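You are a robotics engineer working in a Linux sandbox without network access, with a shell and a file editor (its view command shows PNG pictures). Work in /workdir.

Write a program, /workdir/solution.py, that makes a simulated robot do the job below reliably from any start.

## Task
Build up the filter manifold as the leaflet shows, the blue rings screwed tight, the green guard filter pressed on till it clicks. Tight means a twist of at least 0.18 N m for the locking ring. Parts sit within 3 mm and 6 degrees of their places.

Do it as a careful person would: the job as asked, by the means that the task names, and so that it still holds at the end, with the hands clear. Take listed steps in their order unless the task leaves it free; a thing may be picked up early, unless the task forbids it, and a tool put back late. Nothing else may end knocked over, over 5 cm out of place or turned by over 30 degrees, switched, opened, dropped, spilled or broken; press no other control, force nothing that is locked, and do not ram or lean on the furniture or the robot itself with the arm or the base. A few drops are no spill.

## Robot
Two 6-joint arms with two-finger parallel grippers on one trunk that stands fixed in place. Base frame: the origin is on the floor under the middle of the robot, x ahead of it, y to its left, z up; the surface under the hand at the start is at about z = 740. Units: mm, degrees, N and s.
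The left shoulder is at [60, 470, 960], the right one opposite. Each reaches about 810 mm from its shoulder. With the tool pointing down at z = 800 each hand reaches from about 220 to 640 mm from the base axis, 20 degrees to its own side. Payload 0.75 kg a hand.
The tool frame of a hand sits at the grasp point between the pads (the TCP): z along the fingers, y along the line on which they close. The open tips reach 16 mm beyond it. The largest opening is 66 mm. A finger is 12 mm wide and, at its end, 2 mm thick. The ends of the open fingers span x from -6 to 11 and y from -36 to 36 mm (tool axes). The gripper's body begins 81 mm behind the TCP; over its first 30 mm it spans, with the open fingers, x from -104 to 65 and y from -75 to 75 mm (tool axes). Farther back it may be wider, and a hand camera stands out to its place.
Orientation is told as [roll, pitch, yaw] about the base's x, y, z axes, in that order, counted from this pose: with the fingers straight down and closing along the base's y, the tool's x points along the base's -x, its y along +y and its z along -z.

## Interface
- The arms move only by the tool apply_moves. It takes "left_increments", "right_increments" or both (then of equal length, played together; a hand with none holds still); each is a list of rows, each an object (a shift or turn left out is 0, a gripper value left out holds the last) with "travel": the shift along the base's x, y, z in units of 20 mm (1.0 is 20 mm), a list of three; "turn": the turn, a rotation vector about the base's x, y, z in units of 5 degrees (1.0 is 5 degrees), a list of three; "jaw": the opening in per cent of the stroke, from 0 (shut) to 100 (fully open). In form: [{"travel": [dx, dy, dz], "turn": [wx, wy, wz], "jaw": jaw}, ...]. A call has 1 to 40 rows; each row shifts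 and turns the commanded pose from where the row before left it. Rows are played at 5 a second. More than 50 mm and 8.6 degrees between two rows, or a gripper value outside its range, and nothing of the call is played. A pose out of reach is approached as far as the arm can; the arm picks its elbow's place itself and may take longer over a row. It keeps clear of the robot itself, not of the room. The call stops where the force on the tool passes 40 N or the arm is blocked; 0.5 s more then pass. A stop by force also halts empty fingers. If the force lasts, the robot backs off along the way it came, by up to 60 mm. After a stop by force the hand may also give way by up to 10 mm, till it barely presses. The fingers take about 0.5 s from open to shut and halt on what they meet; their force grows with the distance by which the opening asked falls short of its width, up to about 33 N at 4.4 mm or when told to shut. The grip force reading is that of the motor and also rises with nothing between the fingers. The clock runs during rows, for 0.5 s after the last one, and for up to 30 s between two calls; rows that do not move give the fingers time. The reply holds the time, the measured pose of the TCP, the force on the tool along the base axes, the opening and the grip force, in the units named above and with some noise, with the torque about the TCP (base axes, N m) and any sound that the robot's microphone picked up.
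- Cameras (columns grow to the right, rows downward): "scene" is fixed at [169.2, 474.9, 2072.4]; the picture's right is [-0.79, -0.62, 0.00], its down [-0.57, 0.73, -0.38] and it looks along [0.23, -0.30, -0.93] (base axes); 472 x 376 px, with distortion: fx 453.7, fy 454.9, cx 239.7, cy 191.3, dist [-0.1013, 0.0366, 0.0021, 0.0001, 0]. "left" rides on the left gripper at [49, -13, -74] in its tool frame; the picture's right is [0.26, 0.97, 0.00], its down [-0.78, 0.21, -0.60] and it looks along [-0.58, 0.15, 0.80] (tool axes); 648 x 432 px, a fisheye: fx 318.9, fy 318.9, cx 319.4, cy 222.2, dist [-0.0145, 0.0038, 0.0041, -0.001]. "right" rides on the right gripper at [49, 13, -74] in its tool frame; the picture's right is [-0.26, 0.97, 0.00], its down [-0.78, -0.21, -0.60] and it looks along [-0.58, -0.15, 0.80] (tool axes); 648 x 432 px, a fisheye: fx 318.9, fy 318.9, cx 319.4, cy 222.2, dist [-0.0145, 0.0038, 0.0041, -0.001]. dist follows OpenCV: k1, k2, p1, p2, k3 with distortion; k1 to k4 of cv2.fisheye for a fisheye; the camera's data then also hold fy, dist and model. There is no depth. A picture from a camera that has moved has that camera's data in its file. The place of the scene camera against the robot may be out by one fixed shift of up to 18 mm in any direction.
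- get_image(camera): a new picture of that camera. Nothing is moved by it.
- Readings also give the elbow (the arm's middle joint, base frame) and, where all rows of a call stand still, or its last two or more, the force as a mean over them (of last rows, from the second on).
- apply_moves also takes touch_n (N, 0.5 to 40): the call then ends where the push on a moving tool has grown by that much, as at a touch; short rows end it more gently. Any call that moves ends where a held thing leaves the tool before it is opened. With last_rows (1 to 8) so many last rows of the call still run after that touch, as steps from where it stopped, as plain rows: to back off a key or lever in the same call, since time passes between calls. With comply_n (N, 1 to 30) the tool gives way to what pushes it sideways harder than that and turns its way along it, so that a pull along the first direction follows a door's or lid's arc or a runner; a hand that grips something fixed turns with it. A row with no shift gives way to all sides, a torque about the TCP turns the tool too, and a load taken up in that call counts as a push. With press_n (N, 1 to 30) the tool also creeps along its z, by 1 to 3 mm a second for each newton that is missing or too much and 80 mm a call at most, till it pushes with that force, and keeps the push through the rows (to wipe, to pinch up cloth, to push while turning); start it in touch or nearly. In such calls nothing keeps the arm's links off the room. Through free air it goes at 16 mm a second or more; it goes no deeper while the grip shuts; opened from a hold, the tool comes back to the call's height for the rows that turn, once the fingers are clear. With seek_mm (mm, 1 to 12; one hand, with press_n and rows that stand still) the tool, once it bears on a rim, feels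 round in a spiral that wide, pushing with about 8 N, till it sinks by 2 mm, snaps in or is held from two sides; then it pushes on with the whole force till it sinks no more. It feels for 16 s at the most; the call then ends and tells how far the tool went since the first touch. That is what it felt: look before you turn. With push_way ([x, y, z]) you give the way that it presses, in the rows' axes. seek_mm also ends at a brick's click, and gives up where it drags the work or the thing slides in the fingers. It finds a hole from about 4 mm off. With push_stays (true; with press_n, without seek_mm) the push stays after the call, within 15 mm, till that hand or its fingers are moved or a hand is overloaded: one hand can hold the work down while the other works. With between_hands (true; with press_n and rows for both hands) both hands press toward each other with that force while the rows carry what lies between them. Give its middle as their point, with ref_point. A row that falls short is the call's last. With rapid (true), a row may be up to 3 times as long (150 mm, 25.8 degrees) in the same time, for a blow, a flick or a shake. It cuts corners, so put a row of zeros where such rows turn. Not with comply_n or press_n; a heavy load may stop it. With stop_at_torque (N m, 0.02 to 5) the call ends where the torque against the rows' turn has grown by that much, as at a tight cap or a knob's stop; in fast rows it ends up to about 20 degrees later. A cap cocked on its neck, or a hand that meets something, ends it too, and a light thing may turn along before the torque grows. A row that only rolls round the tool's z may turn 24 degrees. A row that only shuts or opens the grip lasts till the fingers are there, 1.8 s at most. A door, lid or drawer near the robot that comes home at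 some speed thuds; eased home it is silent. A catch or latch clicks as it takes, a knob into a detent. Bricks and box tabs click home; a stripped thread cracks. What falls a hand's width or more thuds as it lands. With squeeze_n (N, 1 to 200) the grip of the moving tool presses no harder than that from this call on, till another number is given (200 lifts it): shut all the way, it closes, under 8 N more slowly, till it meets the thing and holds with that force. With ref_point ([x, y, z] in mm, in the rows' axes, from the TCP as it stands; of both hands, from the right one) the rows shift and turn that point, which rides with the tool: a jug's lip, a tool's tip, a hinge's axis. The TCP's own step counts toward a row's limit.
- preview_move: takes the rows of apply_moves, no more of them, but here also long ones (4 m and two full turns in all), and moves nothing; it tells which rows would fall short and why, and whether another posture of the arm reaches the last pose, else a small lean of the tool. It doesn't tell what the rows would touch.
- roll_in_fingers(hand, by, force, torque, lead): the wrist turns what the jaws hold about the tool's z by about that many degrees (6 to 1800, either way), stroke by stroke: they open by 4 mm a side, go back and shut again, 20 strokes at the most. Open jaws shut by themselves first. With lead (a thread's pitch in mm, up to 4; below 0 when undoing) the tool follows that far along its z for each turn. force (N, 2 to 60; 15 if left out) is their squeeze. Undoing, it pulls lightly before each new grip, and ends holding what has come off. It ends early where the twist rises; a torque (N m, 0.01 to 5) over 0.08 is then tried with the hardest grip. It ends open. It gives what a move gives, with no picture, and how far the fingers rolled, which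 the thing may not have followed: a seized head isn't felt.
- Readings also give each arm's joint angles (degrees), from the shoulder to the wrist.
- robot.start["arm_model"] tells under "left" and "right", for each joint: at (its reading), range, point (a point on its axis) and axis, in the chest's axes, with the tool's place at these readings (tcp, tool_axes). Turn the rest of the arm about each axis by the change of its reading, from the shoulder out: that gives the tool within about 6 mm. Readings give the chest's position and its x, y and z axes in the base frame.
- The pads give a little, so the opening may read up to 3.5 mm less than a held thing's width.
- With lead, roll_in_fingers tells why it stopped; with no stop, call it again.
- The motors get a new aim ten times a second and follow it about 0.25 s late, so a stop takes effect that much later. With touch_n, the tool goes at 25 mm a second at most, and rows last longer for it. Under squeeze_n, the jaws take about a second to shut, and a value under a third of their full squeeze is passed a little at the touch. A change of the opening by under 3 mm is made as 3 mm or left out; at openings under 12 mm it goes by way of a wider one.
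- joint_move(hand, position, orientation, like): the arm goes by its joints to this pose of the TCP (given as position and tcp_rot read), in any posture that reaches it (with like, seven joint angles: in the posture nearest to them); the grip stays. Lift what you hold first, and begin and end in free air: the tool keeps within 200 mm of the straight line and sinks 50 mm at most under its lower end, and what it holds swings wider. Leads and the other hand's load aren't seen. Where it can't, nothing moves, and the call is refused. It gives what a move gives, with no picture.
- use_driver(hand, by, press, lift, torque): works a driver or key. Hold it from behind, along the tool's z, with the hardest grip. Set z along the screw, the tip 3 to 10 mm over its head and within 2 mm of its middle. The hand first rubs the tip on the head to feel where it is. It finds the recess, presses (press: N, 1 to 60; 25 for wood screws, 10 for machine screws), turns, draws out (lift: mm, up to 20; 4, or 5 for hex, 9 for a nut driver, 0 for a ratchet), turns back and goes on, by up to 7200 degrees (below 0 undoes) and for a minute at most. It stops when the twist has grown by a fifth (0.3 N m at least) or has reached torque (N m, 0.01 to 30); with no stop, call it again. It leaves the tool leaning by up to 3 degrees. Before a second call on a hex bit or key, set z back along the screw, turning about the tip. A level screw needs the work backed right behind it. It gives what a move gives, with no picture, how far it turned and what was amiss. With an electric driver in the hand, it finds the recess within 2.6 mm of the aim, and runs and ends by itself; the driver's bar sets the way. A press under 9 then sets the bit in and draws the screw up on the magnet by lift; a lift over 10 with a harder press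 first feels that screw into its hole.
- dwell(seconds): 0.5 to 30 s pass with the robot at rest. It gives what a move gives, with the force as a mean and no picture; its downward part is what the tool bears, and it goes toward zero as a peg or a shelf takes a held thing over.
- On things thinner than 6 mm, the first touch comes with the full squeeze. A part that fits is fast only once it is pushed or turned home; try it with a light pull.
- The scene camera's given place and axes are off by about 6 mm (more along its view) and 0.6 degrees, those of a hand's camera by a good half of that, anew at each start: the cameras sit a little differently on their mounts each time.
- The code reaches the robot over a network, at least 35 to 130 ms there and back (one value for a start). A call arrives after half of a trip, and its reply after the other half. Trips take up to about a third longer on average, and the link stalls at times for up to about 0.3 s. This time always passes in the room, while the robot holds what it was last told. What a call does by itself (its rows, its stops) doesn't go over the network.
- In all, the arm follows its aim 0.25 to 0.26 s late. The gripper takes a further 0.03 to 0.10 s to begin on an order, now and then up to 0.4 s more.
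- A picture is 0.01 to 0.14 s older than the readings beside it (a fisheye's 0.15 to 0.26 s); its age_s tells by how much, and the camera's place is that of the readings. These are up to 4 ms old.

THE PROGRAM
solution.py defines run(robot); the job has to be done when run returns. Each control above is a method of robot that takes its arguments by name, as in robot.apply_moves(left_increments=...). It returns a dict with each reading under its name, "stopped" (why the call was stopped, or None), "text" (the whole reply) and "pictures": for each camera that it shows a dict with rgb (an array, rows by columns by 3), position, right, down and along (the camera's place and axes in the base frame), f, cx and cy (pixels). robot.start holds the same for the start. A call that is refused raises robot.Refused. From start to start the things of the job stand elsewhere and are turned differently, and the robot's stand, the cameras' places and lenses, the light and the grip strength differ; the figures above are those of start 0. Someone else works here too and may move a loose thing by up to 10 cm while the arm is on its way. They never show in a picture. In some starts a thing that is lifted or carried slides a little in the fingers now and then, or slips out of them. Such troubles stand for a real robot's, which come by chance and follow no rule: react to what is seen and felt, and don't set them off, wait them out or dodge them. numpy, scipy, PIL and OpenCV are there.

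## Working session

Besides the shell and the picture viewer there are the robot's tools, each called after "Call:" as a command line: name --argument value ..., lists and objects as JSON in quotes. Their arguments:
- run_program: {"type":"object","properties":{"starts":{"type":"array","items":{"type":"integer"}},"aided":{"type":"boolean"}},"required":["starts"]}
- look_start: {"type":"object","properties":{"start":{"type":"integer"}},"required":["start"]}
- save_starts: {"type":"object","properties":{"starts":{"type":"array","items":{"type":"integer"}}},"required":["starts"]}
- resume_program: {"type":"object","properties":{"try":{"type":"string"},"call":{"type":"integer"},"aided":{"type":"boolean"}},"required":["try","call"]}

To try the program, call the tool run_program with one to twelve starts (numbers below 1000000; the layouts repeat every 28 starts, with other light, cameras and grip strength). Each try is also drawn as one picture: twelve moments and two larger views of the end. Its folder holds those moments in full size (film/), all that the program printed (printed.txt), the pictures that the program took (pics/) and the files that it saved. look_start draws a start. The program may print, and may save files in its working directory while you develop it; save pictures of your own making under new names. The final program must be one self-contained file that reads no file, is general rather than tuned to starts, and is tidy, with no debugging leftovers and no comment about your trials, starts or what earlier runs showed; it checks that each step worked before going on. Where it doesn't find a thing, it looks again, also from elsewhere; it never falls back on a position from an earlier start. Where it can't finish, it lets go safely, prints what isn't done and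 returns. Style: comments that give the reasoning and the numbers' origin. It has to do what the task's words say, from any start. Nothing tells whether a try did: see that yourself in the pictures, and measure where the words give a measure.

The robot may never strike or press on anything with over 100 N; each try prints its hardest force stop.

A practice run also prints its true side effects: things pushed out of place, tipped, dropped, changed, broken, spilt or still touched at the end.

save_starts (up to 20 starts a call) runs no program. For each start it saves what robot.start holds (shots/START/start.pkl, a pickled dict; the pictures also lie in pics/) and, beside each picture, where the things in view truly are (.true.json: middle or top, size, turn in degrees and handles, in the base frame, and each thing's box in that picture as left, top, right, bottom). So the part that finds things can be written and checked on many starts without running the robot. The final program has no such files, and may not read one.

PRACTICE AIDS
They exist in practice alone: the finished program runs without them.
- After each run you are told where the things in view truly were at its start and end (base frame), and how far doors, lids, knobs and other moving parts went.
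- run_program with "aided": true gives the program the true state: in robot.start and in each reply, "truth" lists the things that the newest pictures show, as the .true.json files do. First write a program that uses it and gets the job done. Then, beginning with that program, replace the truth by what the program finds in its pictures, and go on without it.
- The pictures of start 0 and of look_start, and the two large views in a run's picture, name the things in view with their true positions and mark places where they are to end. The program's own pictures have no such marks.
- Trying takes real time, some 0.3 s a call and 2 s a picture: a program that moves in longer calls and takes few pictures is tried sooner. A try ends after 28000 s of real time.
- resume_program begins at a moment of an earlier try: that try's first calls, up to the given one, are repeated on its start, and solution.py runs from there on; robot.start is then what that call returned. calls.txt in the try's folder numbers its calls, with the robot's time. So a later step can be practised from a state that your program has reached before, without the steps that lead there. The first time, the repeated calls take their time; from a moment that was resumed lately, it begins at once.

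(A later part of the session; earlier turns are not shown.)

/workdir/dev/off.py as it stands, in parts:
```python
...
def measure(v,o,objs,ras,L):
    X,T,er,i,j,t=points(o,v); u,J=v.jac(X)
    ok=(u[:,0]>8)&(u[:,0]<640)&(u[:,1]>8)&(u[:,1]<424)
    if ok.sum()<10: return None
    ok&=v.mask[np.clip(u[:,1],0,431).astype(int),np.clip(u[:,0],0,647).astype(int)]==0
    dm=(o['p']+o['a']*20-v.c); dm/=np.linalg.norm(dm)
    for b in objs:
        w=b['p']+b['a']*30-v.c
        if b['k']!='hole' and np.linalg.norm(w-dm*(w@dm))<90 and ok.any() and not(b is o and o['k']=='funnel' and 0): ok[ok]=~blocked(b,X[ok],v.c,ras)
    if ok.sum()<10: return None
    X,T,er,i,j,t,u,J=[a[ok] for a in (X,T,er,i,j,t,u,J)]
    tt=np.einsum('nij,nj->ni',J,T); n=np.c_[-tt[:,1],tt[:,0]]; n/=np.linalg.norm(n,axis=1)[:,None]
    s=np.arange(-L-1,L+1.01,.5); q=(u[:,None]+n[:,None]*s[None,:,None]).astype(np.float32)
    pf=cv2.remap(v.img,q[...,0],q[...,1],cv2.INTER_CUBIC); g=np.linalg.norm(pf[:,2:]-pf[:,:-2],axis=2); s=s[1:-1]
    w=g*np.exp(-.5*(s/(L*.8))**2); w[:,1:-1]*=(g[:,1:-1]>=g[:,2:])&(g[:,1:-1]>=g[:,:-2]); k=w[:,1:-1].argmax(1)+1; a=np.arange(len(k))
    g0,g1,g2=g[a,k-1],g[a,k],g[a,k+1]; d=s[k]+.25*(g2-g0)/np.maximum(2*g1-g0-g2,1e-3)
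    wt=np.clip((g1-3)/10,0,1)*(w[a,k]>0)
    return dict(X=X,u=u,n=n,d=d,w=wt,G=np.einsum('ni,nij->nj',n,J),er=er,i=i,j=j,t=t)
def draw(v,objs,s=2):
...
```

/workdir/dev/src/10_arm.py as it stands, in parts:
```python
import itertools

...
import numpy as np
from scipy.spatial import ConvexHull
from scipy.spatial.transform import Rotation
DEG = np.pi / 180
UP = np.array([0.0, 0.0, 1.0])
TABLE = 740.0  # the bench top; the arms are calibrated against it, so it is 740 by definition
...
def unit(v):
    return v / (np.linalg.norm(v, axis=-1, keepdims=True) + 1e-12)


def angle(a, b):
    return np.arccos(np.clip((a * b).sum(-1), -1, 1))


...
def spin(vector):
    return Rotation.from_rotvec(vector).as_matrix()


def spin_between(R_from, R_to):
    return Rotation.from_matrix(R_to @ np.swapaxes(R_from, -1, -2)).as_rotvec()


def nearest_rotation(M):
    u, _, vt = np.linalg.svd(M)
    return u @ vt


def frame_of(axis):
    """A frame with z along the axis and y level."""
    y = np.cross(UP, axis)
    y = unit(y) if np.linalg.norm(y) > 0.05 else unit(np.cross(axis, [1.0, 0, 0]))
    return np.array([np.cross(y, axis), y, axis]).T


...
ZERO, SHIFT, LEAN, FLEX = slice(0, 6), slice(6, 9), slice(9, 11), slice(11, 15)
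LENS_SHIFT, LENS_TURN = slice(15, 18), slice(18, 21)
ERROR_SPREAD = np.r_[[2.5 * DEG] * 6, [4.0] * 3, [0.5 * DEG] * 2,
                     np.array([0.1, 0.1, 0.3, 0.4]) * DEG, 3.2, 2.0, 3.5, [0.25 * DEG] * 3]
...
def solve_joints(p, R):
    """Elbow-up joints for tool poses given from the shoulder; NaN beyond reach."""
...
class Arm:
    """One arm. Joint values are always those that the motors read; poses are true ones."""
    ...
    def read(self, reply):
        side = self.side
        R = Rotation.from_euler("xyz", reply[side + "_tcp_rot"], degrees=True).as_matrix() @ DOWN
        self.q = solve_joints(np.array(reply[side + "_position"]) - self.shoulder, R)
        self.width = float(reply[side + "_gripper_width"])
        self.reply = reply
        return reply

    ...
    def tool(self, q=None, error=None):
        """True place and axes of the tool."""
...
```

View /tmp/a.png

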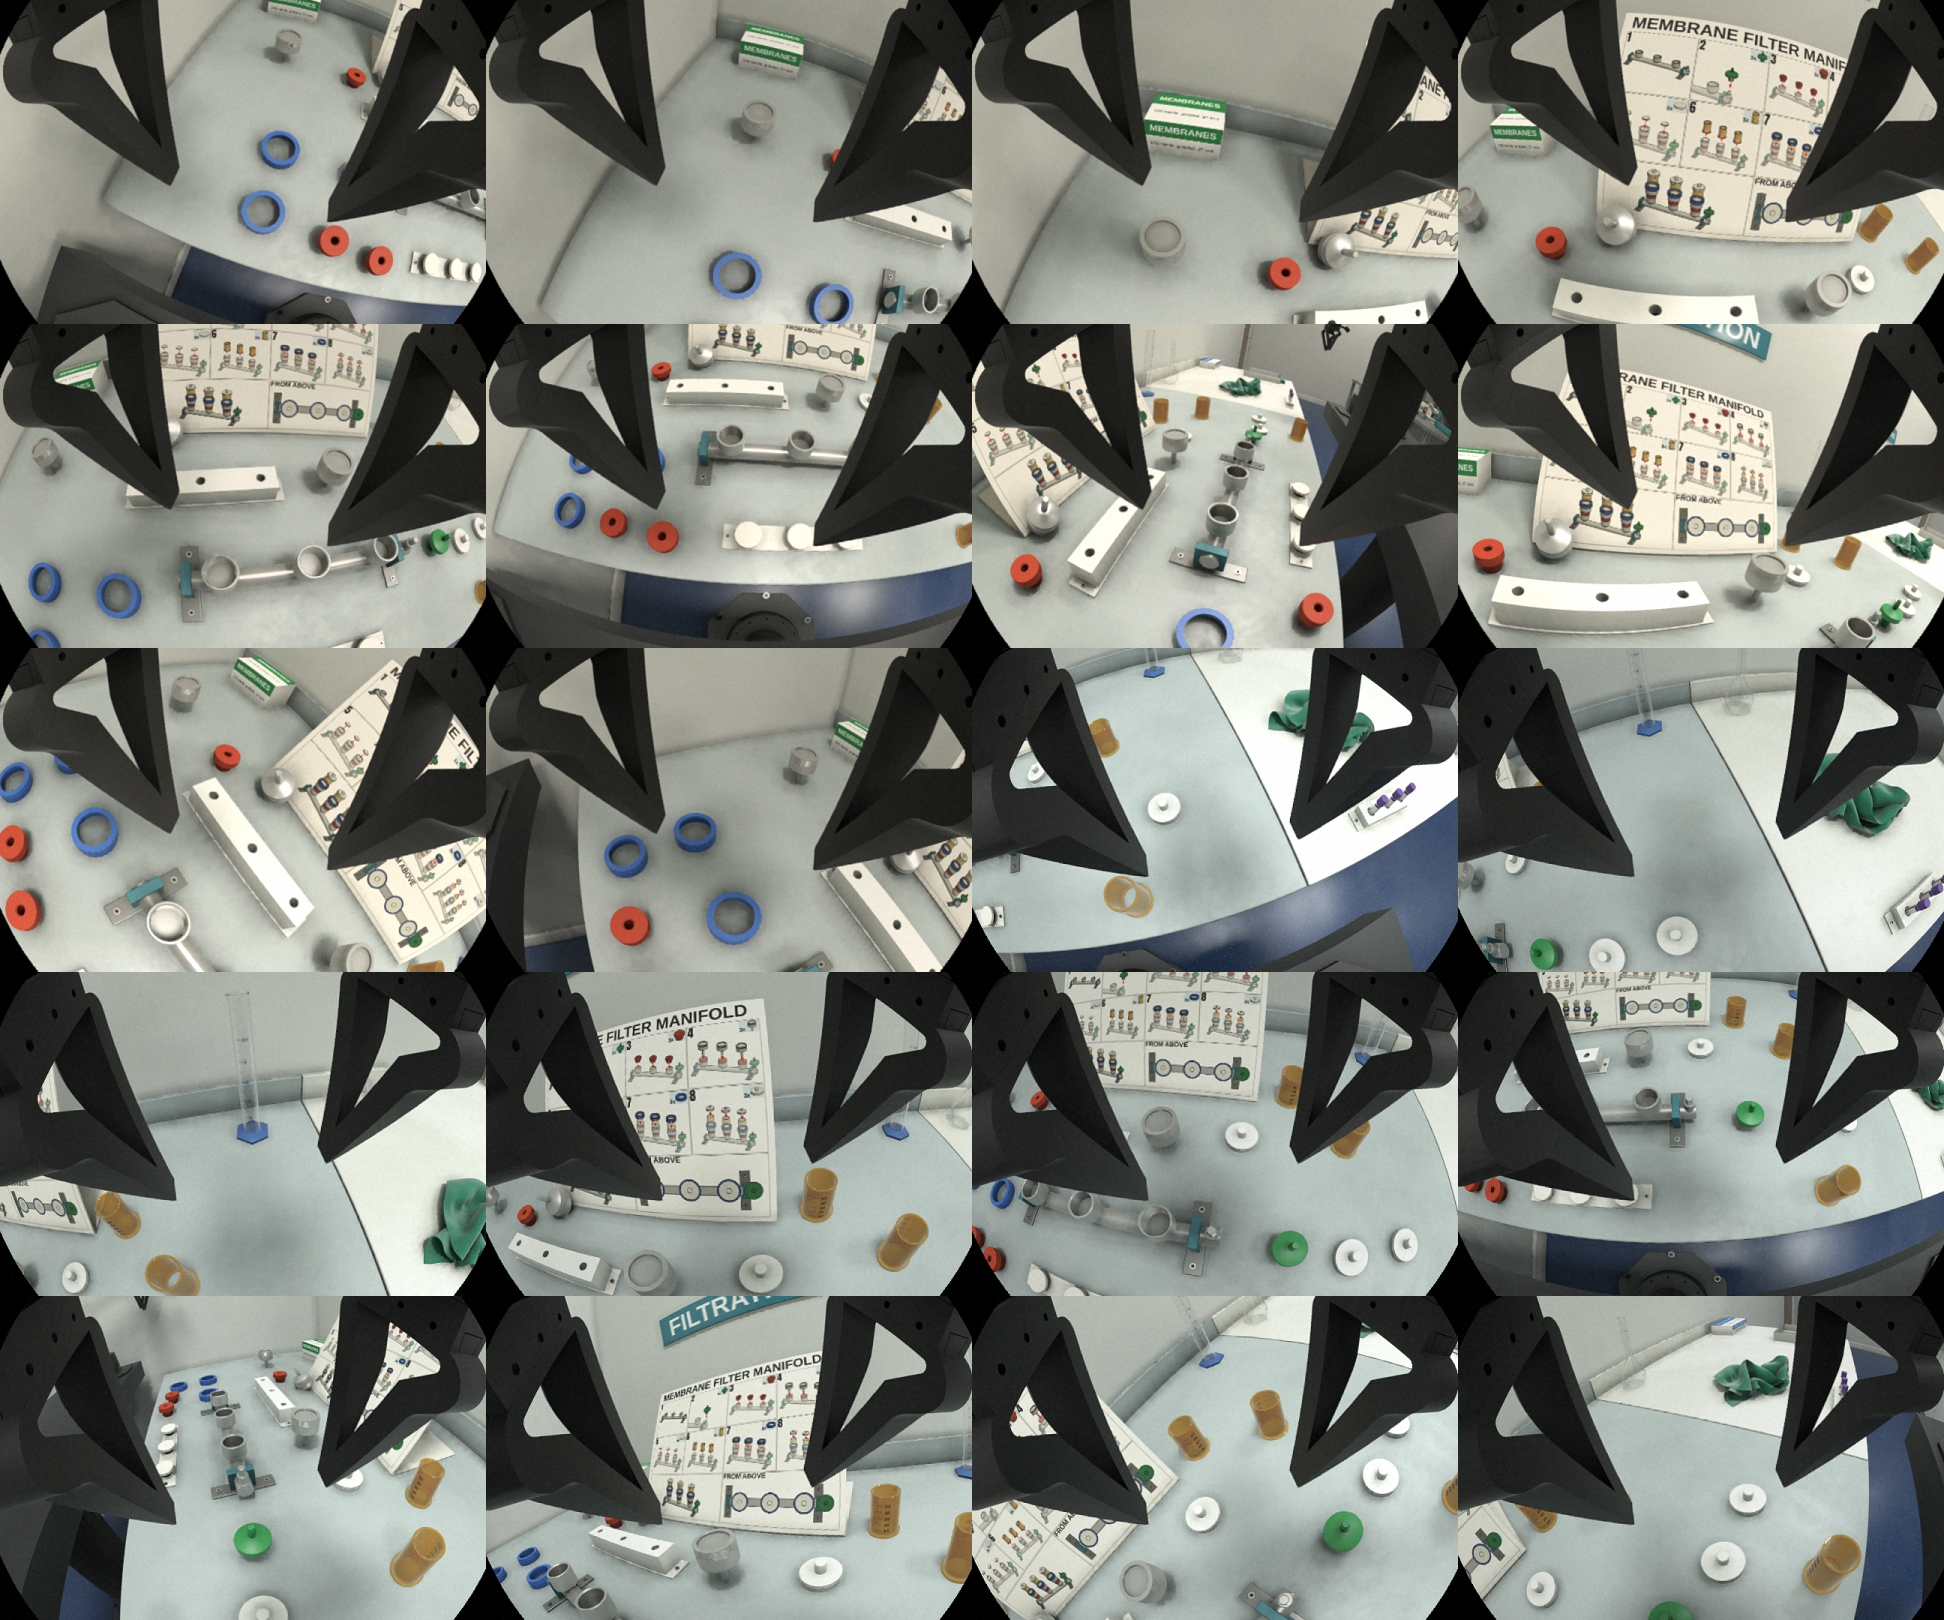

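```bash
cd /workdir
sed -i 's/^import itertools/import functools\nimport itertools/' dev/src/10_arm.py
cat > dev/src/20_shapes.py <<'E'
# ----------------------------------------------------------------------------- shapes

class Shape:
    """A round thing: its half outline as (radius, height) corners, anticlockwise, in mm.

    `faint` lists the corners that make no visible edge."""

    def __init__(self, outline, faint=()):
        self.outline, self.faint = np.array(outline, float), faint
        self.radius, self.top = self.outline.max(0)
        self.middle = (self.outline[:, 1].min() + self.top) / 2
        self.size = np.hypot(self.radius, self.top - self.middle)
        # Signed distance to the solid on a 0.25 mm grid, 100 mm round it.
        mask = np.zeros((1000, 500), np.uint8)
        cv2.fillPoly(mask, [np.round((self.outline + [0, 80]) * 64).astype(np.int32)], 1, shift=4)
        self.table = (cv2.distanceTransform(1 - mask, cv2.DIST_L2, 5)
                      - cv2.distanceTransform(mask, cv2.DIST_L2, 5)) / 4

    def gap(self, r, z):
        return self.table[np.clip(z * 4 + 320.5, 0, 999).astype(int),
                          np.minimum(r * 4 + 0.5, 499).astype(int)]

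    def hides(self, eye, X):
        """Which of the points (in the shape's frame) it hides from the eye."""
        way = unit(eye - X)
        nearest = ((UP * self.middle - X) * way).sum(1, keepdims=True)
        along = np.clip(nearest + np.arange(-self.size, self.size, 1.2), 0.8,
                        np.linalg.norm(eye - X, axis=1, keepdims=True))
        P = X[:, None] + way[:, None] * along[..., None]
        return (self.gap(np.hypot(P[..., 0], P[..., 1]), P[..., 2]) < -0.45).any(1)

    @functools.lru_cache(None)
    def contour(self, slant, distance):
        """Points and directions of the edges seen from an eye in the x-z plane, 4 px apart."""
        eye = UP * self.middle + distance * np.array([np.sin(slant), 0, np.cos(slant)])
        spacing, rows = 4 * distance / 320, []
        for i, (r, z) in enumerate(self.outline):
            if r > 0 and i not in self.faint:
                for a in np.linspace(0, 2 * np.pi, int(np.clip(6.3 * r / spacing, 8, 80)), False):
                    rows.append([r * np.cos(a), r * np.sin(a), z, -np.sin(a), np.cos(a), 0])
            dr, dz = self.outline[(i + 1) % len(self.outline)] - (r, z)
            grazing = dz * r - dr * (z - eye[2])  # where the sight line just touches this wall
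            if dz > 2 and abs(grazing) < dz * eye[0]:
                count = max(1, int(np.hypot(dr, dz) * np.sin(slant) / spacing))
                for t, side in itertools.product((np.arange(count) + 0.5) / count, (-1, 1)):
                    a = side * np.arccos(grazing / (dz * eye[0]))
                    out = np.array([np.cos(a), np.sin(a), 0])
                    rows.append([*((r + t * dr) * out + (z + t * dz) * UP), *(dr * out + dz * UP)])
        rows = np.array(rows)
        rows = rows[~self.hides(eye, rows[:, :3])]
        return rows[:, :3], unit(rows[:, 3:])


SHAPES = {
    "guard": Shape([(0, 0), (8, 0), (8, 20), (21.8, 20), (21.8, 28), (4.2, 32), (4.2, 49), (0, 49)],
                   faint=[2, 5]),
    "bung": Shape([(5, 0), (13.4, 0), (15.6, 17), (21, 17), (21, 28), (5.6, 28), (5, 27)],
                  faint=[0, 2, 6]),
    "head": Shape([(0, 0), (4.5, 0), (4.5, 30), (24.9, 38), (24.9, 66), (19.4, 66), (19.4, 62.5),
                   (0, 62.5)], faint=[2]),
    "frit": Shape([(0, 0), (17.9, 0), (17.9, 6), (0, 6)]),
    "funnel": Shape([(20, 0), (24.3, 0), (24.3, 2.5), (21.3, 2.5), (21.3, 62), (20, 62)],
                    faint=[0, 3, 5]),
    "ring": Shape([(25.5, 0), (29.1, 0), (29.1, 17), (22, 17), (22, 14), (25.5, 14)]),
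    "lid": Shape([(0, 0), (25, 0), (25, 11.2), (6.7, 11.2), (6.7, 25), (0, 25)]),
    # The fixed things are given from the bench up.
    "cup": Shape([(0, 39), (19.2, 39), (19.2, 61.3), (15.8, 61.3), (15.8, 41), (0, 41)], faint=[4]),
    "nipple": Shape([(0, 30), (8, 30), (8, 45.2), (5, 45.2), (5, 57.5), (0, 57.5)], faint=[1]),
    "hole": Shape([(0, 35.8), (6, 35.8), (6, 36), (0, 36)], faint=[1]),
}


class Thing:
    """A round thing in the room: `foot` is height 0 of its outline, `axis` points up that outline."""

    def __init__(self, kind, foot, axis=UP):
        self.kind, self.shape = kind, SHAPES[kind]
        self.foot, self.axis = np.array(foot, float), np.array(axis, float)
        self.size = self.shape.size
        self.score = 0.0

    @property
    def middle(self):
        return self.foot + self.axis * self.shape.middle

    def gap(self, X):
        d = X - self.foot
        z = d @ self.axis
        return self.shape.gap(np.sqrt(np.abs((d * d).sum(-1) - z * z)), z)

    def hides(self, eye, X):
        frame = frame_of(self.axis)
        return self.shape.hides((eye - self.foot) @ frame, (X - self.foot) @ frame)

    def edges(self, eye):
        way = eye - self.middle
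        distance = np.linalg.norm(way)
        x = unit(way - self.axis * (way @ self.axis) + 1e-6)
        frame = np.array([x, np.cross(self.axis, x), self.axis])
        X, T = self.shape.contour(round(angle(way / distance, self.axis) / 0.04) * 0.04,
                                  1.15 ** round(np.log(distance) / np.log(1.15)))
        return self.foot + X @ frame, T @ frame


class Block:
    """A convex solid, the hull of its corners."""

    def __init__(self, corners):
        self.corners = np.array(corners, float)
        self.planes = np.unique(ConvexHull(self.corners).equations.round(5), axis=0)
        self.middle = self.corners.mean(0)
        self.size = np.linalg.norm(self.corners - self.middle, axis=1).max()

    def gap(self, X):
        return (X @ self.planes[:, :3].T + self.planes[:, 3]).max(-1)

    def hides(self, eye, X, margin=-0.4):
        outside = self.planes[:, :3] @ eye + self.planes[:, 3] - margin
        slope = (X - eye) @ self.planes[:, :3].T + 1e-9
        meet = -outside / slope
        enter = np.where(slope < 0, meet, 0).max(-1)
        return enter < np.minimum(np.where(slope > 0, meet, 1).min(-1), 1)


def box(x, y, z):
    return np.array(list(itertools.product(x, y, z)), float)


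# A finger's cross sections in the tool frame as (z, x from, x to, y from, y to), y counted
# outward from the opening. Fitted to its outline in the hand cameras at seven openings.
FINGER = np.array([(16.1, -1.7, 8.1, 0, 2), (-45, -23.7, 20.4, 6, 28.4),
                   (-44, -23, 24, 6, 28), (-52, -27, 30.5, 6.5, 33), (-81, -27, 30.5, 6.5, 36)])


@functools.lru_cache(None)
def finger_blocks(width):
    return [Block(np.vstack([box((x0, x1), (side * (width / 2 + y0), side * (width / 2 + y1)), [z])
                             for z, x0, x1, y0, y1 in sections]))
            for side in (-1, 1) for sections in (FINGER[:2], FINGER[2:])]
E
cat > dev/src/30_vision.py <<'E'
# ----------------------------------------------------------------------------- pictures

# Hue (OpenCV's 0 to 180) and least saturation of the coloured things.
COLOURS = {"bung": (-6, 9, 125), "funnel": (12, 24, 95), "guard": (52, 78, 105),
           "ring": (103, 118, 115)}


class View:
    """A picture of a hand camera, with the camera's true place."""

    def __init__(self, arm, picture):
        self.arm, self.width, self.rgb = arm, arm.width, picture["rgb"]
        self.focal = np.array([picture["f"], picture["fy"]], np.float32)
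        self.centre = np.array([picture["cx"], picture["cy"]], np.float32)
        self.bend = np.array(picture["dist"], np.float32)
        axes = nearest_rotation(np.array([picture["right"], picture["down"], picture["along"]]).T)
        R = axes @ arm.lens_axes.T
        self.q = solve_joints(np.array(picture["position"]) - R @ arm.lens - arm.shoulder, R)
        self.slack = np.zeros(6)  # this picture's own small departure from the arm's model
        self.place()

    def place(self):
        eye, axes = self.arm.camera(self.q)
        self.eye, self.axes = eye + self.slack[:3], spin(self.slack[3:]) @ axes
        self.tool = self.arm.tool(self.q)

    def project(self, X):
        Q = (X - self.eye).astype(np.float32) @ self.axes.astype(np.float32)
        r = np.sqrt(Q[..., 0] ** 2 + Q[..., 1] ** 2) + 1e-6
        a = np.arctan2(r, Q[..., 2])
        return Q[..., :2] * (a * self._stretch(np.minimum(a, 1.4)) / r)[..., None] * self.focal + self.centre

    def _stretch(self, a):
        k, s = self.bend, a * a
        return 1 + s * (k[0] + s * (k[1] + s * (k[2] + s * k[3])))

    def rays(self, pixels):
        d = (np.asarray(pixels, float) - self.centre) / self.focal
        a = r = np.linalg.norm(d, axis=-1, keepdims=True) + 1e-9
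        for _ in range(3):
            a = r / self._stretch(a)
        return np.concatenate([d * np.sin(a) / r, np.cos(a)], -1) @ self.axes.T

    def on_level(self, pixels, z):
        way = self.rays(pixels)
        return self.eye + way * (z - self.eye[2]) / np.minimum(way[..., 2:], -1e-3)

    def slopes(self, X):
        """Pixels per mm of a shift along the base's axes, (points, 2, 3)."""
        step = np.eye(3)[:, None] * 0.5
        return np.moveaxis(self.project(X + step) - self.project(X - step), 0, -1).astype(float)

    def shows(self, X):
        """Which points lie in the picture and are not behind a finger."""
        pixels, (p, R) = self.project(X), self.tool
        rows, columns = self.rgb.shape[:2]
        good = ((pixels > 5) & (pixels < (columns - 6, rows - 6))).all(-1)
        good &= np.linalg.norm(pixels - self.centre, axis=-1) < 322  # the fisheye's dark corners
        for block in finger_blocks(round(self.width * 2) / 2):
            good &= ~block.hides((self.eye - p) @ R, (X - p) @ R, margin=0.6)
        return good

    @functools.cached_property
    def free(self):
        rows, columns = self.rgb.shape[:2]
        pixels = np.dstack(np.meshgrid(np.arange(1.5, columns, 4), np.arange(1.5, rows, 4)))
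        good = self.shows(self.eye + 300 * self.rays(pixels)).astype(np.uint8)
        return cv2.resize(cv2.erode(good, np.ones((2, 2))), (columns, rows),
                          interpolation=cv2.INTER_NEAREST)

    @functools.cached_property
    def smooth(self):
        return cv2.GaussianBlur(self.rgb.astype(np.float32), (0, 0), 0.7)

    @functools.cached_property
    def grain(self):
        """Per pixel: the edge's direction (as doubled angle) times how clear it is, and `free`."""
        image = cv2.GaussianBlur(self.smooth, (0, 0), 0.7)
        gx, gy = cv2.Sobel(image, -1, 1, 0) / 8, cv2.Sobel(image, -1, 0, 1) / 8
        xx, xy, yy = (gx * gx).sum(2), (gx * gy).sum(2), (gy * gy).sum(2)
        noise = max(5.0, 5 * np.median((xx + yy)[self.free > 0]))
        weight = self.free / (xx + yy + noise)
        return np.dstack([(xx - yy) * weight, 2 * xy * weight, self.free]).astype(np.float32)

    def blobs(self, kind):
        """Patches of the kind's colour: (pixel, place, size against the thing's, wholly seen)."""
        low, high, least = COLOURS[kind]
        hue, saturation, value = cv2.split(cv2.cvtColor(self.smooth.astype(np.uint8), cv2.COLOR_RGB2HSV))
        mask = ((hue.astype(int) - low) % 180 <= high - low) & (saturation >= least) & (value > 45)
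        mask = cv2.morphologyEx(mask.astype(np.uint8), cv2.MORPH_CLOSE, np.ones((3, 3))) & self.free
        inner, shape, found = cv2.erode(self.free, np.ones((5, 5))), SHAPES[kind], []
        for line in cv2.findContours(mask, cv2.RETR_EXTERNAL, cv2.CHAIN_APPROX_NONE)[0]:
            hull = cv2.moments(cv2.convexHull(line))
            if hull["m00"] > 60:
                pixel = np.array([hull["m10"], hull["m01"]]) / hull["m00"]
                place = self.on_level(pixel, TABLE + shape.middle)
                size = np.sqrt(hull["m00"] / np.pi) / self.focal[0] * np.linalg.norm(place - self.eye)
                if on_bench(place):
                    found.append((pixel, place, size / shape.radius,
                                  inner[line[:, 0, 1], line[:, 0, 0]].all()))
        return found

    def match(self, thing, others, reach):
        """Look for the thing's edges within `reach` px across where they should be.

        Gives the edge points, how their pixels move across the edge per mm, the offsets found
        and how far each is to be trusted."""
        X, T = thing.edges(self.eye)
        seen = self.shows(X)
        way = unit(thing.middle - self.eye)
        for other in others:
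            d = other.middle - self.eye
            if (other is not thing and seen.any()
                    and np.linalg.norm(np.cross(d, way)) < other.size + thing.size):
                seen[seen] = ~other.hides(self.eye, X[seen])
        if seen.sum() < 8:
            return None
        X, T = X[seen], T[seen]
        slopes = self.slopes(X)
        along = unit(np.einsum("nij,nj->ni", slopes, T))
        across = along[:, ::-1] * (-1, 1)
        steps = np.arange(-reach - 1, reach + 1.01, 0.5)
        line = self.project(X)[:, None] + across[:, None] * steps[:, None]
        # Three lines side by side: an edge that runs another way fades in their mean.
        colours = sum(cv2.remap(self.smooth, (line + along[:, None] * s).astype(np.float32), None,
                                cv2.INTER_CUBIC) for s in (-1.5, 0, 1.5)) / 3
        rise = np.linalg.norm(colours[:, 2:] - colours[:, :-2], axis=2)
        before, at, after, steps = rise[:, :-2], rise[:, 1:-1], rise[:, 2:], steps[2:-2]
        merit = np.sqrt(at) * np.exp(-0.5 * (steps / (0.8 * reach)) ** 2) * (at >= before) * (at >= after)
        best = np.arange(len(X)), merit.argmax(1)
        offset = steps[best[1]] + np.clip(0.25 * (after - before)[best]
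                                          / ((2 * at - before - after)[best] + 1e-3), -0.3, 0.3)
        trust = np.clip((at[best] - 2.5) / 6, 0, 1) * (merit[best] > 0)
        return X, np.einsum("ni,nij->nj", across, slopes), offset, trust


def on_bench(place):
    """Within the arms' reach in front of the robot."""
    return 180 < place[0] < 860 and abs(place[1]) < 660


def views_of(place, views, count):
    """The nearest views that show the place, those that show all round it first."""
    probes = place + np.array([(0, 0, 0), (22, 0, 0), (-22, 0, 0), (0, 22, 0), (0, -22, 0)])
    ranked = []
    for view in views:
        seen = view.shows(probes).mean()
        if seen > 0.5:
            ranked.append((np.linalg.norm(place - view.eye) / seen ** 2, len(ranked), view))
    return [view for distance, _, view in sorted(ranked)[:count] if distance < 750]


def slide(thing, views, offsets):
    """How well the pictures' edges agree with the thing at each of these offsets (0 to 1)."""
    total, count = 0, 25  # so that a few points can't score high by chance
    for view in views:
        X, T = thing.edges(view.eye)
        X, T = X[::len(X) // 70 + 1], T[::len(X) // 70 + 1]
        along = unit(view.project(X + T) - view.project(X))
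        wanted = np.c_[along[:, 1] ** 2 - along[:, 0] ** 2, -2 * along[:, 0] * along[:, 1]]
        grain = cv2.remap(view.grain, view.project(X + offsets[:, None]), None, cv2.INTER_LINEAR)
        total = total + (grain[..., :2] * wanted).sum((1, 2))
        count = count + grain[..., 2].sum(1)
    return total / count


def level_grid(half, step):
    line = np.arange(-half, half + 0.01, step)
    return box(line, line, [0])


def fit(thing, views, others=(), spread=(10, 10, 10), tilt=0.2, reaches=(5, 3, 2, 2), frame=np.eye(3)):
    """Move the thing till its edges lie on those in the pictures; gives the share that do.

    `spread` (mm along the frame's axes) and `tilt` (rad about them) say how sure its present
    pose is."""
    weights = 1 / np.r_[spread, np.broadcast_to(tilt, 3)] ** 2
    both = np.kron(np.eye(2), frame)
    prior, moved = both @ np.diag(weights) @ both.T, np.zeros(6)
    agreeing = count = 0
    for reach in reaches:
        H, g, agreeing, count = prior.copy(), -prior @ moved, 0, 8
        for view in views:
            matched = view.match(thing, others, reach)
            if matched is not None:
                X, slope, offset, trust = matched
                A = np.c_[slope, np.cross(X - thing.middle, slope)]
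                # The errors of neighbouring points are alike, so a view counts as 30 at most.
                w = trust / (1 + (offset / (0.45 * reach)) ** 2) ** 2 * min(1, 30 / len(X)) / 0.4 ** 2
                H += A.T @ (A * w[:, None])
                g += A.T @ (w * offset)
                agreeing += (trust * np.exp(-0.5 * (offset / 0.8) ** 2)).sum()
                count += len(X)
        step = np.linalg.solve(H, g)
        middle, moved = thing.middle + step[:3], moved + step
        thing.axis = spin(step[3:]) @ thing.axis
        thing.foot = middle - thing.axis * thing.shape.middle
    thing.score = agreeing / count
    return thing.score
E
cat > dev/src/40_calib.py <<'E'
# ----------------------------------------------------------------------------- calibration

def place_camera(arm, views):
    """Find where the camera truly sits, from the open fingers' outline in its pictures."""
    grey = np.median([view.smooth.max(2) for view in views], 0)  # the room fades, the fingers stay
    rows, columns = grey.shape
    dark = grey < (np.percentile(grey[rows // 2:], 25) + np.median(grey[:rows // 4, 150:-150])) / 2
    solid = np.zeros(grey.shape, np.uint8)
    cv2.drawContours(solid, cv2.findContours(np.vstack([dark, np.ones((1, columns))]).astype(np.uint8),
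                                             cv2.RETR_TREE, cv2.CHAIN_APPROX_NONE)[0], -1, 1, 1)
    solid |= dark
    light = cv2.connectedComponents(1 - solid)[1]
    outside = (light == light[rows // 6, columns // 2]).astype(np.uint8)
    gap = (cv2.distanceTransform(outside, cv2.DIST_L2, 5) - 0.5) * outside - (
        cv2.distanceTransform(1 - outside, cv2.DIST_L2, 5) - 0.5) * (1 - outside)
    (z0, a0, b0, in0, out0), (z1, a1, b1, in1, out1) = FINGER[:2]
    tip, half = np.array([a0, in0, z0]), views[0].width / 2
    edge = np.vstack([np.linspace(tip, (a1, in1, z1), 40)[2:29], np.linspace(tip, (b0, in0, z0), 9)[2:7],
                      np.linspace((b0, out0, z0), (b1, out1, z1), 40)[1:22]]) + (0, half, 0)
    edge, view, error = np.vstack([edge, edge * (1, -1, 1)]), views[0], arm.error.copy()
    lens = slice(LENS_SHIFT.start, LENS_TURN.stop)

    def misfit(mount):
        error[lens] = mount * ERROR_SPREAD[lens]
        view.eye, view.axes = arm.camera(view.q, error)
        p, R = view.tool
        return np.r_[map_coordinates(gap, view.project(p + edge @ R.T).T[::-1], order=1, mode="nearest"),
                     0.7 * mount]

    mount = np.zeros(6)
    for scale in (20, 4, 1):
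        mount = least_squares(misfit, mount, lambda m: np.stack(
            [(misfit(m + d) - misfit(m - d)) / 0.1 for d in np.eye(6) * 0.05], 1),
            loss="cauchy", f_scale=scale).x
    arm.error[lens] = mount * ERROR_SPREAD[lens]
    arm.expected = arm.error.copy()
    for view in views:
        view.place()
    return np.median(np.abs(misfit(mount))), view.place()


def adjust(views, sightings, scale, level=0.3):
    """One step of fitting the arms' errors and the things' places to the sightings.

    A sighting is (view, thing, points, px per mm, offsets, trust); offsets well beyond `scale` px
    count little. The things keep their heights within `level` mm, which ties the frame to the bench."""
    arms = list(dict.fromkeys(view.arm for view in views))
    things = list(dict.fromkeys(sighting[1] for sighting in sightings))
    count = len(ERROR_SPREAD)
    sizes = [count] * len(arms) + [6] * len(views) + [3] * len(things)
    index = dict(zip(arms + views + things, np.split(np.arange(sum(sizes)), np.cumsum(sizes))))
    H, g = np.zeros((sum(sizes),) * 2), np.zeros(sum(sizes))

    def expect(owner, departure, spread):
        H[index[owner], index[owner]] += 1 / spread ** 2
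        g[index[owner]] -= departure / spread ** 2

    sway = {}
    for arm in arms:
        spread = ERROR_SPREAD.copy()
        spread[LENS_SHIFT] = 0.4  # known from the fingers
        expect(arm, arm.error - arm.expected, spread)
        mine = [view for view in views if view.arm is arm]
        q = np.array([view.q for view in mine])
        eye, axes = arm.camera(q)
        changed = [arm.camera(q, arm.error + d) for d in np.eye(count) * 1e-4]
        sway.update(zip(mine, np.stack([np.c_[e - eye, spin_between(axes, a)] for e, a in changed], -1) / 1e-4))
    for view in views:
        expect(view, view.slack, np.r_[[0.25] * 3, [0.06 * DEG] * 3])
    for thing in things:
        off = thing.foot[2] - thing.level
        expect(thing, off * UP, np.array([100, 100, level + off ** 2 / (10 * level)]))
    for view, thing, X, slope, offset, trust in sightings:
        camera = -np.c_[slope, np.cross(X - view.eye, slope)]
        A = np.c_[camera @ sway[view], camera, slope]
        w = trust / (1 + (offset / scale) ** 2) ** 2 * min(1, 20 / len(X)) / max(0.4, scale / 3) ** 2
        where = np.r_[index[view.arm], index[view], index[thing]]
        H[np.ix_(where, where)] += A.T @ (A * w[:, None])
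        g[where] += A.T @ (w * offset)
    step = np.linalg.solve(H, g)
    for arm in arms:
        arm.error += step[index[arm]]
    for view in views:
        view.slack += step[index[view]]
        view.place()
    for thing in things:
        thing.foot += step[index[thing]]


def group(items, places, radius):
    """Gather the items whose places lie together; the fullest groups come first."""
    places, left, groups = np.array(places), np.arange(len(items)), []
    while len(left):
        near = np.linalg.norm(places[left, None] - places[left], axis=2) < radius
        best = near[near.sum(1).argmax()]
        groups.append([items[i] for i in left[best]])
        left = left[~best]
    return groups


def calibrate_roughly(arms, views):
    """Bring the views into line by the coloured parts, which are told apart without calibration."""
    blobs = [(view, kind, pixel) for view in views for kind in COLOURS
             for pixel, place, size, whole in view.blobs(kind)
             if whole and 0.75 < size < 1.6 and np.linalg.norm(place - view.eye) < 520]
    # Each arm first agrees with itself, its errors being alike from view to view; then both.
    rounds = [([arm], radius) for arm in arms for radius in (30, 22, 14)]
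    for chosen, radius in rounds + [(arms, radius) for radius in (42, 25, 12, 8)]:
        marks = []
        for kind in COLOURS:
            items = [(view, pixel, view.on_level(pixel, TABLE + SHAPES[kind].middle))
                     for view, name, pixel in blobs if name == kind and view.arm in chosen]
            for members in group(items, [item[2] for item in items], radius):
                thing = Thing(kind, np.mean([item[2] for item in members], 0) - UP * SHAPES[kind].middle)
                thing.level = TABLE
                marks += [(view, thing, pixel) for view, pixel, _ in members if len(members) > 1]
        for scale in (radius, radius / 2, radius / 3):
            adjust([view for view in views if view.arm in chosen],
                   [(view, thing, np.array([thing.middle] * 2), view.slopes(thing.middle[None])[0],
                     pixel - view.project(thing.middle), np.ones(2)) for view, thing, pixel in marks],
                   scale, level=2.0)
    return marks


def calibrate_finely(views, marks, others):
    """Fit the arms' errors to the edges of things that stand upright at a known height."""
    for reach in (4, 3, 2, 2):
        sightings = []
        for view, thing in itertools.product(views, marks):
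            matched = np.linalg.norm(thing.middle - view.eye) < 520 and view.match(thing, others, reach)
            if matched:
                sightings.append((view, thing, *matched))
        adjust(views, sightings, 0.45 * reach)
    return sightings
E
sed -i 's/^from scipy.spatial import ConvexHull/from scipy.ndimage import map_coordinates\nfrom scipy.optimize import least_squares\nfrom scipy.spatial import ConvexHull/' dev/src/10_arm.py
cat > dev/lib.py <<'E'
import glob,pickle,time,sys,json,os
for f in sorted(glob.glob('/workdir/dev/src/[0-9]*.py')): exec(compile(open(f).read(),f,'exec'))
np.set_printoptions(precision=2,suppress=True,linewidth=200)
class Rb: pass
def load(path):
    st,L=pickle.load(open(path,'rb')); rb=Rb(); rb.start=st; arms={s:Arm(rb,s) for s in ('left','right')}; views=[]
    for s,rep,p in L: arms[s].read(rep); views.append(View(arms[s],p))
    return list(arms.values()),views
def truth(k):
    T={}
    for f in glob.glob(f'/workdir/shots/{k%28}/pics/*.true.json'):
        for e in json.load(open(f))['things']: T[tuple(e['centre'])]=e
    return [(e['name'].split()[-1].replace('disc','frit'),np.array(e['centre']),e.get('tilt')) for e in T.values()]
def draw(v,things=(),s=1,blocks=(),flip=True):
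    im=cv2.resize(v.rgb[...,::-1],None,fx=s,fy=s,interpolation=cv2.INTER_CUBIC)
    def dots(U,col):
        for u in U: cv2.circle(im,tuple(np.round(((u+.5)*s-.5)*16).astype(int)),10,col,-1,shift=4)
    for t in things:
        m=v.match(t,list(things)+list(blocks),2)
        if m: dots(v.project(m[0]),(0,255,255) if t.kind not in('lid','frit','funnel') else (255,0,255))
    for b in blocks:
        c=b.corners; on=np.abs(c@b.planes[:,:3].T+b.planes[:,3])<.05
        for i in range(len(c)):
            for j in range(i):
                if (on[i]&on[j]).sum()>=2:
                    X=np.linspace(c[i],c[j],int(np.linalg.norm(c[i]-c[j])/3)+2); X=X[v.shows(X)]; dots(v.project(X),(0,255,0))
    return im[::-1,::-1].copy() if flip else im
def sheet(ims,n,path='/tmp/a.png'):
    ims=list(ims); ims+=[ims[0]*0]*(-len(ims)%n); cv2.imwrite(path,np.vstack([np.hstack(ims[i:i+n]) for i in range(0,len(ims),n)]))
E
cat > /tmp/m.py <<'E'
exec(open('/workdir/dev/lib.py').read())
for k in (0,31,41,35):
    t=time.time(); arms,views=load(f'runs/011_start{k}/log.pkl')
    for a in arms: print(place_camera(a,[v for v in views if v.arm is a])[0],a.error[LENS_SHIFT],a.error[LENS_TURN]/DEG)
    marks=calibrate_roughly(arms,views); print(len(marks),time.time()-t, np.median([np.linalg.norm(p-v.project(th.middle)) for v,th,p in marks]))
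    for a in arms: print(a.error[:6]/DEG,a.error[SHIFT],a.error[LEAN]/DEG,a.error[FLEX]/DEG)
    T=truth(k)
    for th in dict.fromkeys(m[1] for m in marks):
        e=min(T,key=lambda e:np.linalg.norm(e[1]-th.middle)); print(th.kind,sum(m[1] is th for m in marks),th.middle,e[0],th.middle-e[1])
    if k==41:
        ims=[]
        for v in views[0::5]+views[3::5]: im=v.rgb[...,::-1].copy(); im[v.free==0,2]=120; ims.append(im)
        sheet(ims[:6],3)
E
python3 /tmp/m.py
```

```text
0.21167661994695663 [ 1.84 -2.23  6.47] [-0.1   0.04  0.18]
0.17257649451494217 [ 4.01  1.09 -4.94] [0.   0.19 0.2 ]
46 3.3685367107391357 0.6403450243755755
[-0.71 -0.19  0.29  1.59 -1.6  -0.64] [-0.33  1.81 -1.59] [-0.34  0.03] [ 0.01  0.02 -0.05 -0.19]
[-1.4   0.16 -0.76  3.39  2.91 -0.16] [ 0.34 -1.8   1.87] [ 0.49 -0.13] [ 0.05 -0.01  0.09 -0.03]
bung 4 [528.33 433.76 754.54] bung [ 5.33 -0.24  0.54]
bung 3 [348.94 271.48 757.12] bung [2.94 0.48 3.12]
bung 3 [675.43 310.46 757.75] bung [ 5.43 -0.54  3.75]
funnel 8 [619.37 -10.52 770.15] funnel [ 4.37 -1.52 -0.85]
funnel 5 [363.36 -78.14 770.42] funnel [ 2.36 -0.14 -0.58]
funnel 5 [ 507.47 -146.03  771.13] funnel [ 5.47 -3.03  0.13]
guard 7 [ 682.44 -222.96  764.21] lid [148.44  50.04  12.21]
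ring 5 [699.98 414.87 746.44] bung [ 29.98 103.87  -7.56]
ring 4 [433.75 321.82 746.67] ring [ 3.75 -0.18 -1.33]
ring 2 [329.85 363.31 747.63] bung [-16.15  92.31  -6.37]
0.20609283447265625 [-3.08  3.78 -1.96] [-0.26 -0.42 -0.6 ]
0.18761848658323288 [-0.7  -1.04  3.35] [ 0.21 -0.24  0.1 ]
30 2.6598927974700928 0.49205490226519877
[ 0.18 -0.62  0.95 -2.34 -0.62  3.01] [-0.05 -0.07  0.5 ] [ 0.1  -0.04] [ 0.03 -0.   -0.01 -0.11]
[-0.55  0.14  0.28  1.76  1.93 -0.94] [0.05 0.07 1.38] [-0.12 -0.12] [-0.01 -0.01  0.    0.18]
bung 7 [478.43 109.82 755.87] head [ 80.43  16.82 -17.13]
bung 4 [540.29 432.04 755.88] bung [-1.71 -4.96  1.88]
funnel 6 [ 593.64 -146.09  769.71] funnel [-6.36 -1.09 -1.29]
funnel 3 [ 546.87 -238.99  772.76] funnel [-8.13  0.01  1.76]
guard 3 [ 442.43 -320.32  763.01] funnel [ 66.43 -24.32  -7.99]
ring 4 [666.21 334.15 747.01] bung [ 124.21 -102.85   -6.99]
ring 3 [350.34 399.86 746.91] ring [-3.66 -4.14 -1.09]
0.1859574317932129 [-1.51  2.23  3.97] [-0.28  0.11  0.36]
0.18984272330999374 [-2.89  1.07 -0.35] [ 0.1  -0.01  0.03]
34 2.407087802886963 0.3929694876085508
[ 1.68 -0.01  0.02 -4.25 -0.06 -2.19] [ 0.21 -2.19  0.35] [-0.12  0.05] [ 0.03  0.02 -0.06  0.05]
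[-0.36 -0.16 -0.02  1.5  -1.05  2.37] [-0.21  2.19  1.33] [ 0.07 -0.14] [ 0.05  0.    0.02 -0.15]
bung 6 [641.27 305.28 756.23] bung [ 3.27 -0.72  2.23]
bung 3 [303.49 224.84 756.56] bung [ 2.49 -2.16  2.56]
bung 2 [313.58 304.9  755.26] bung [ 1.58 -0.1   1.26]
funnel 4 [ 697.3  -213.07  770.56] funnel [ 4.3   3.93 -0.44]
funnel 3 [ 603.1  -303.08  771.26] funnel [5.1  3.92 0.26]
funnel 2 [ 307.13 -319.97  771.13] funnel [4.13 3.03 0.13]
guard 5 [ 434.57 -203.19  762.58] lid [15.57 93.81 10.58]
ring 3 [428.19 411.88 745.86] ring [  9.19 132.88  -2.14]
ring 3 [326.56 405.36 746.74] bung [ 14.56 100.36  -7.26]
ring 3 [421.52 276.8  748.35] ring [ 2.52 -2.2   0.35]
0.17617452144622803 [-4.51  1.31  3.28] [-0.01 -0.08 -0.01]
0.19744856655597687 [-0.16  6.7  -0.09] [0.07 0.06 0.12]
40 2.7858526706695557 0.32506334250537433
[ 0.88  0.48  0.08 -2.88 -0.23 -0.35] [ 0.2   0.01 -1.  ] [-0.42 -0.49] [ 0.03 -0.   -0.15 -0.3 ]
[ 0.35 -0.54  0.49 -0.64 -1.03 -1.99] [-0.2  -0.02  1.14] [ 0.2  -0.07] [0.07 0.02 0.05 0.19]
bung 5 [655.85 385.37 755.26] bung [-0.15 -2.63  1.26]
bung 3 [389.5  254.96 756.71] bung [-0.5  -2.04  2.71]
bung 2 [395.78 383.84 756.65] bung [ 0.78 -2.16  2.65]
funnel 6 [565.46 -99.06 770.13] funnel [ 1.46 -0.06 -0.87]
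funnel 5 [447.02  72.82 770.71] funnel [ 0.02 -2.18 -0.29]
funnel 3 [ 385.53 -104.31  771.38] funnel [ 0.53 -1.31  0.38]
guard 6 [ 473.5  -157.54  763.08] funnel [ 88.5  -54.54  -7.92]
ring 4 [597.31 504.91 746.75] ring [-1.69 -3.09 -1.25]
ring 4 [509.96 411.88 746.5 ] head [-18.04 102.88 -18.5 ]
ring 2 [361.07 463.45 748.23] bung [-33.93  77.45  -5.77]
```

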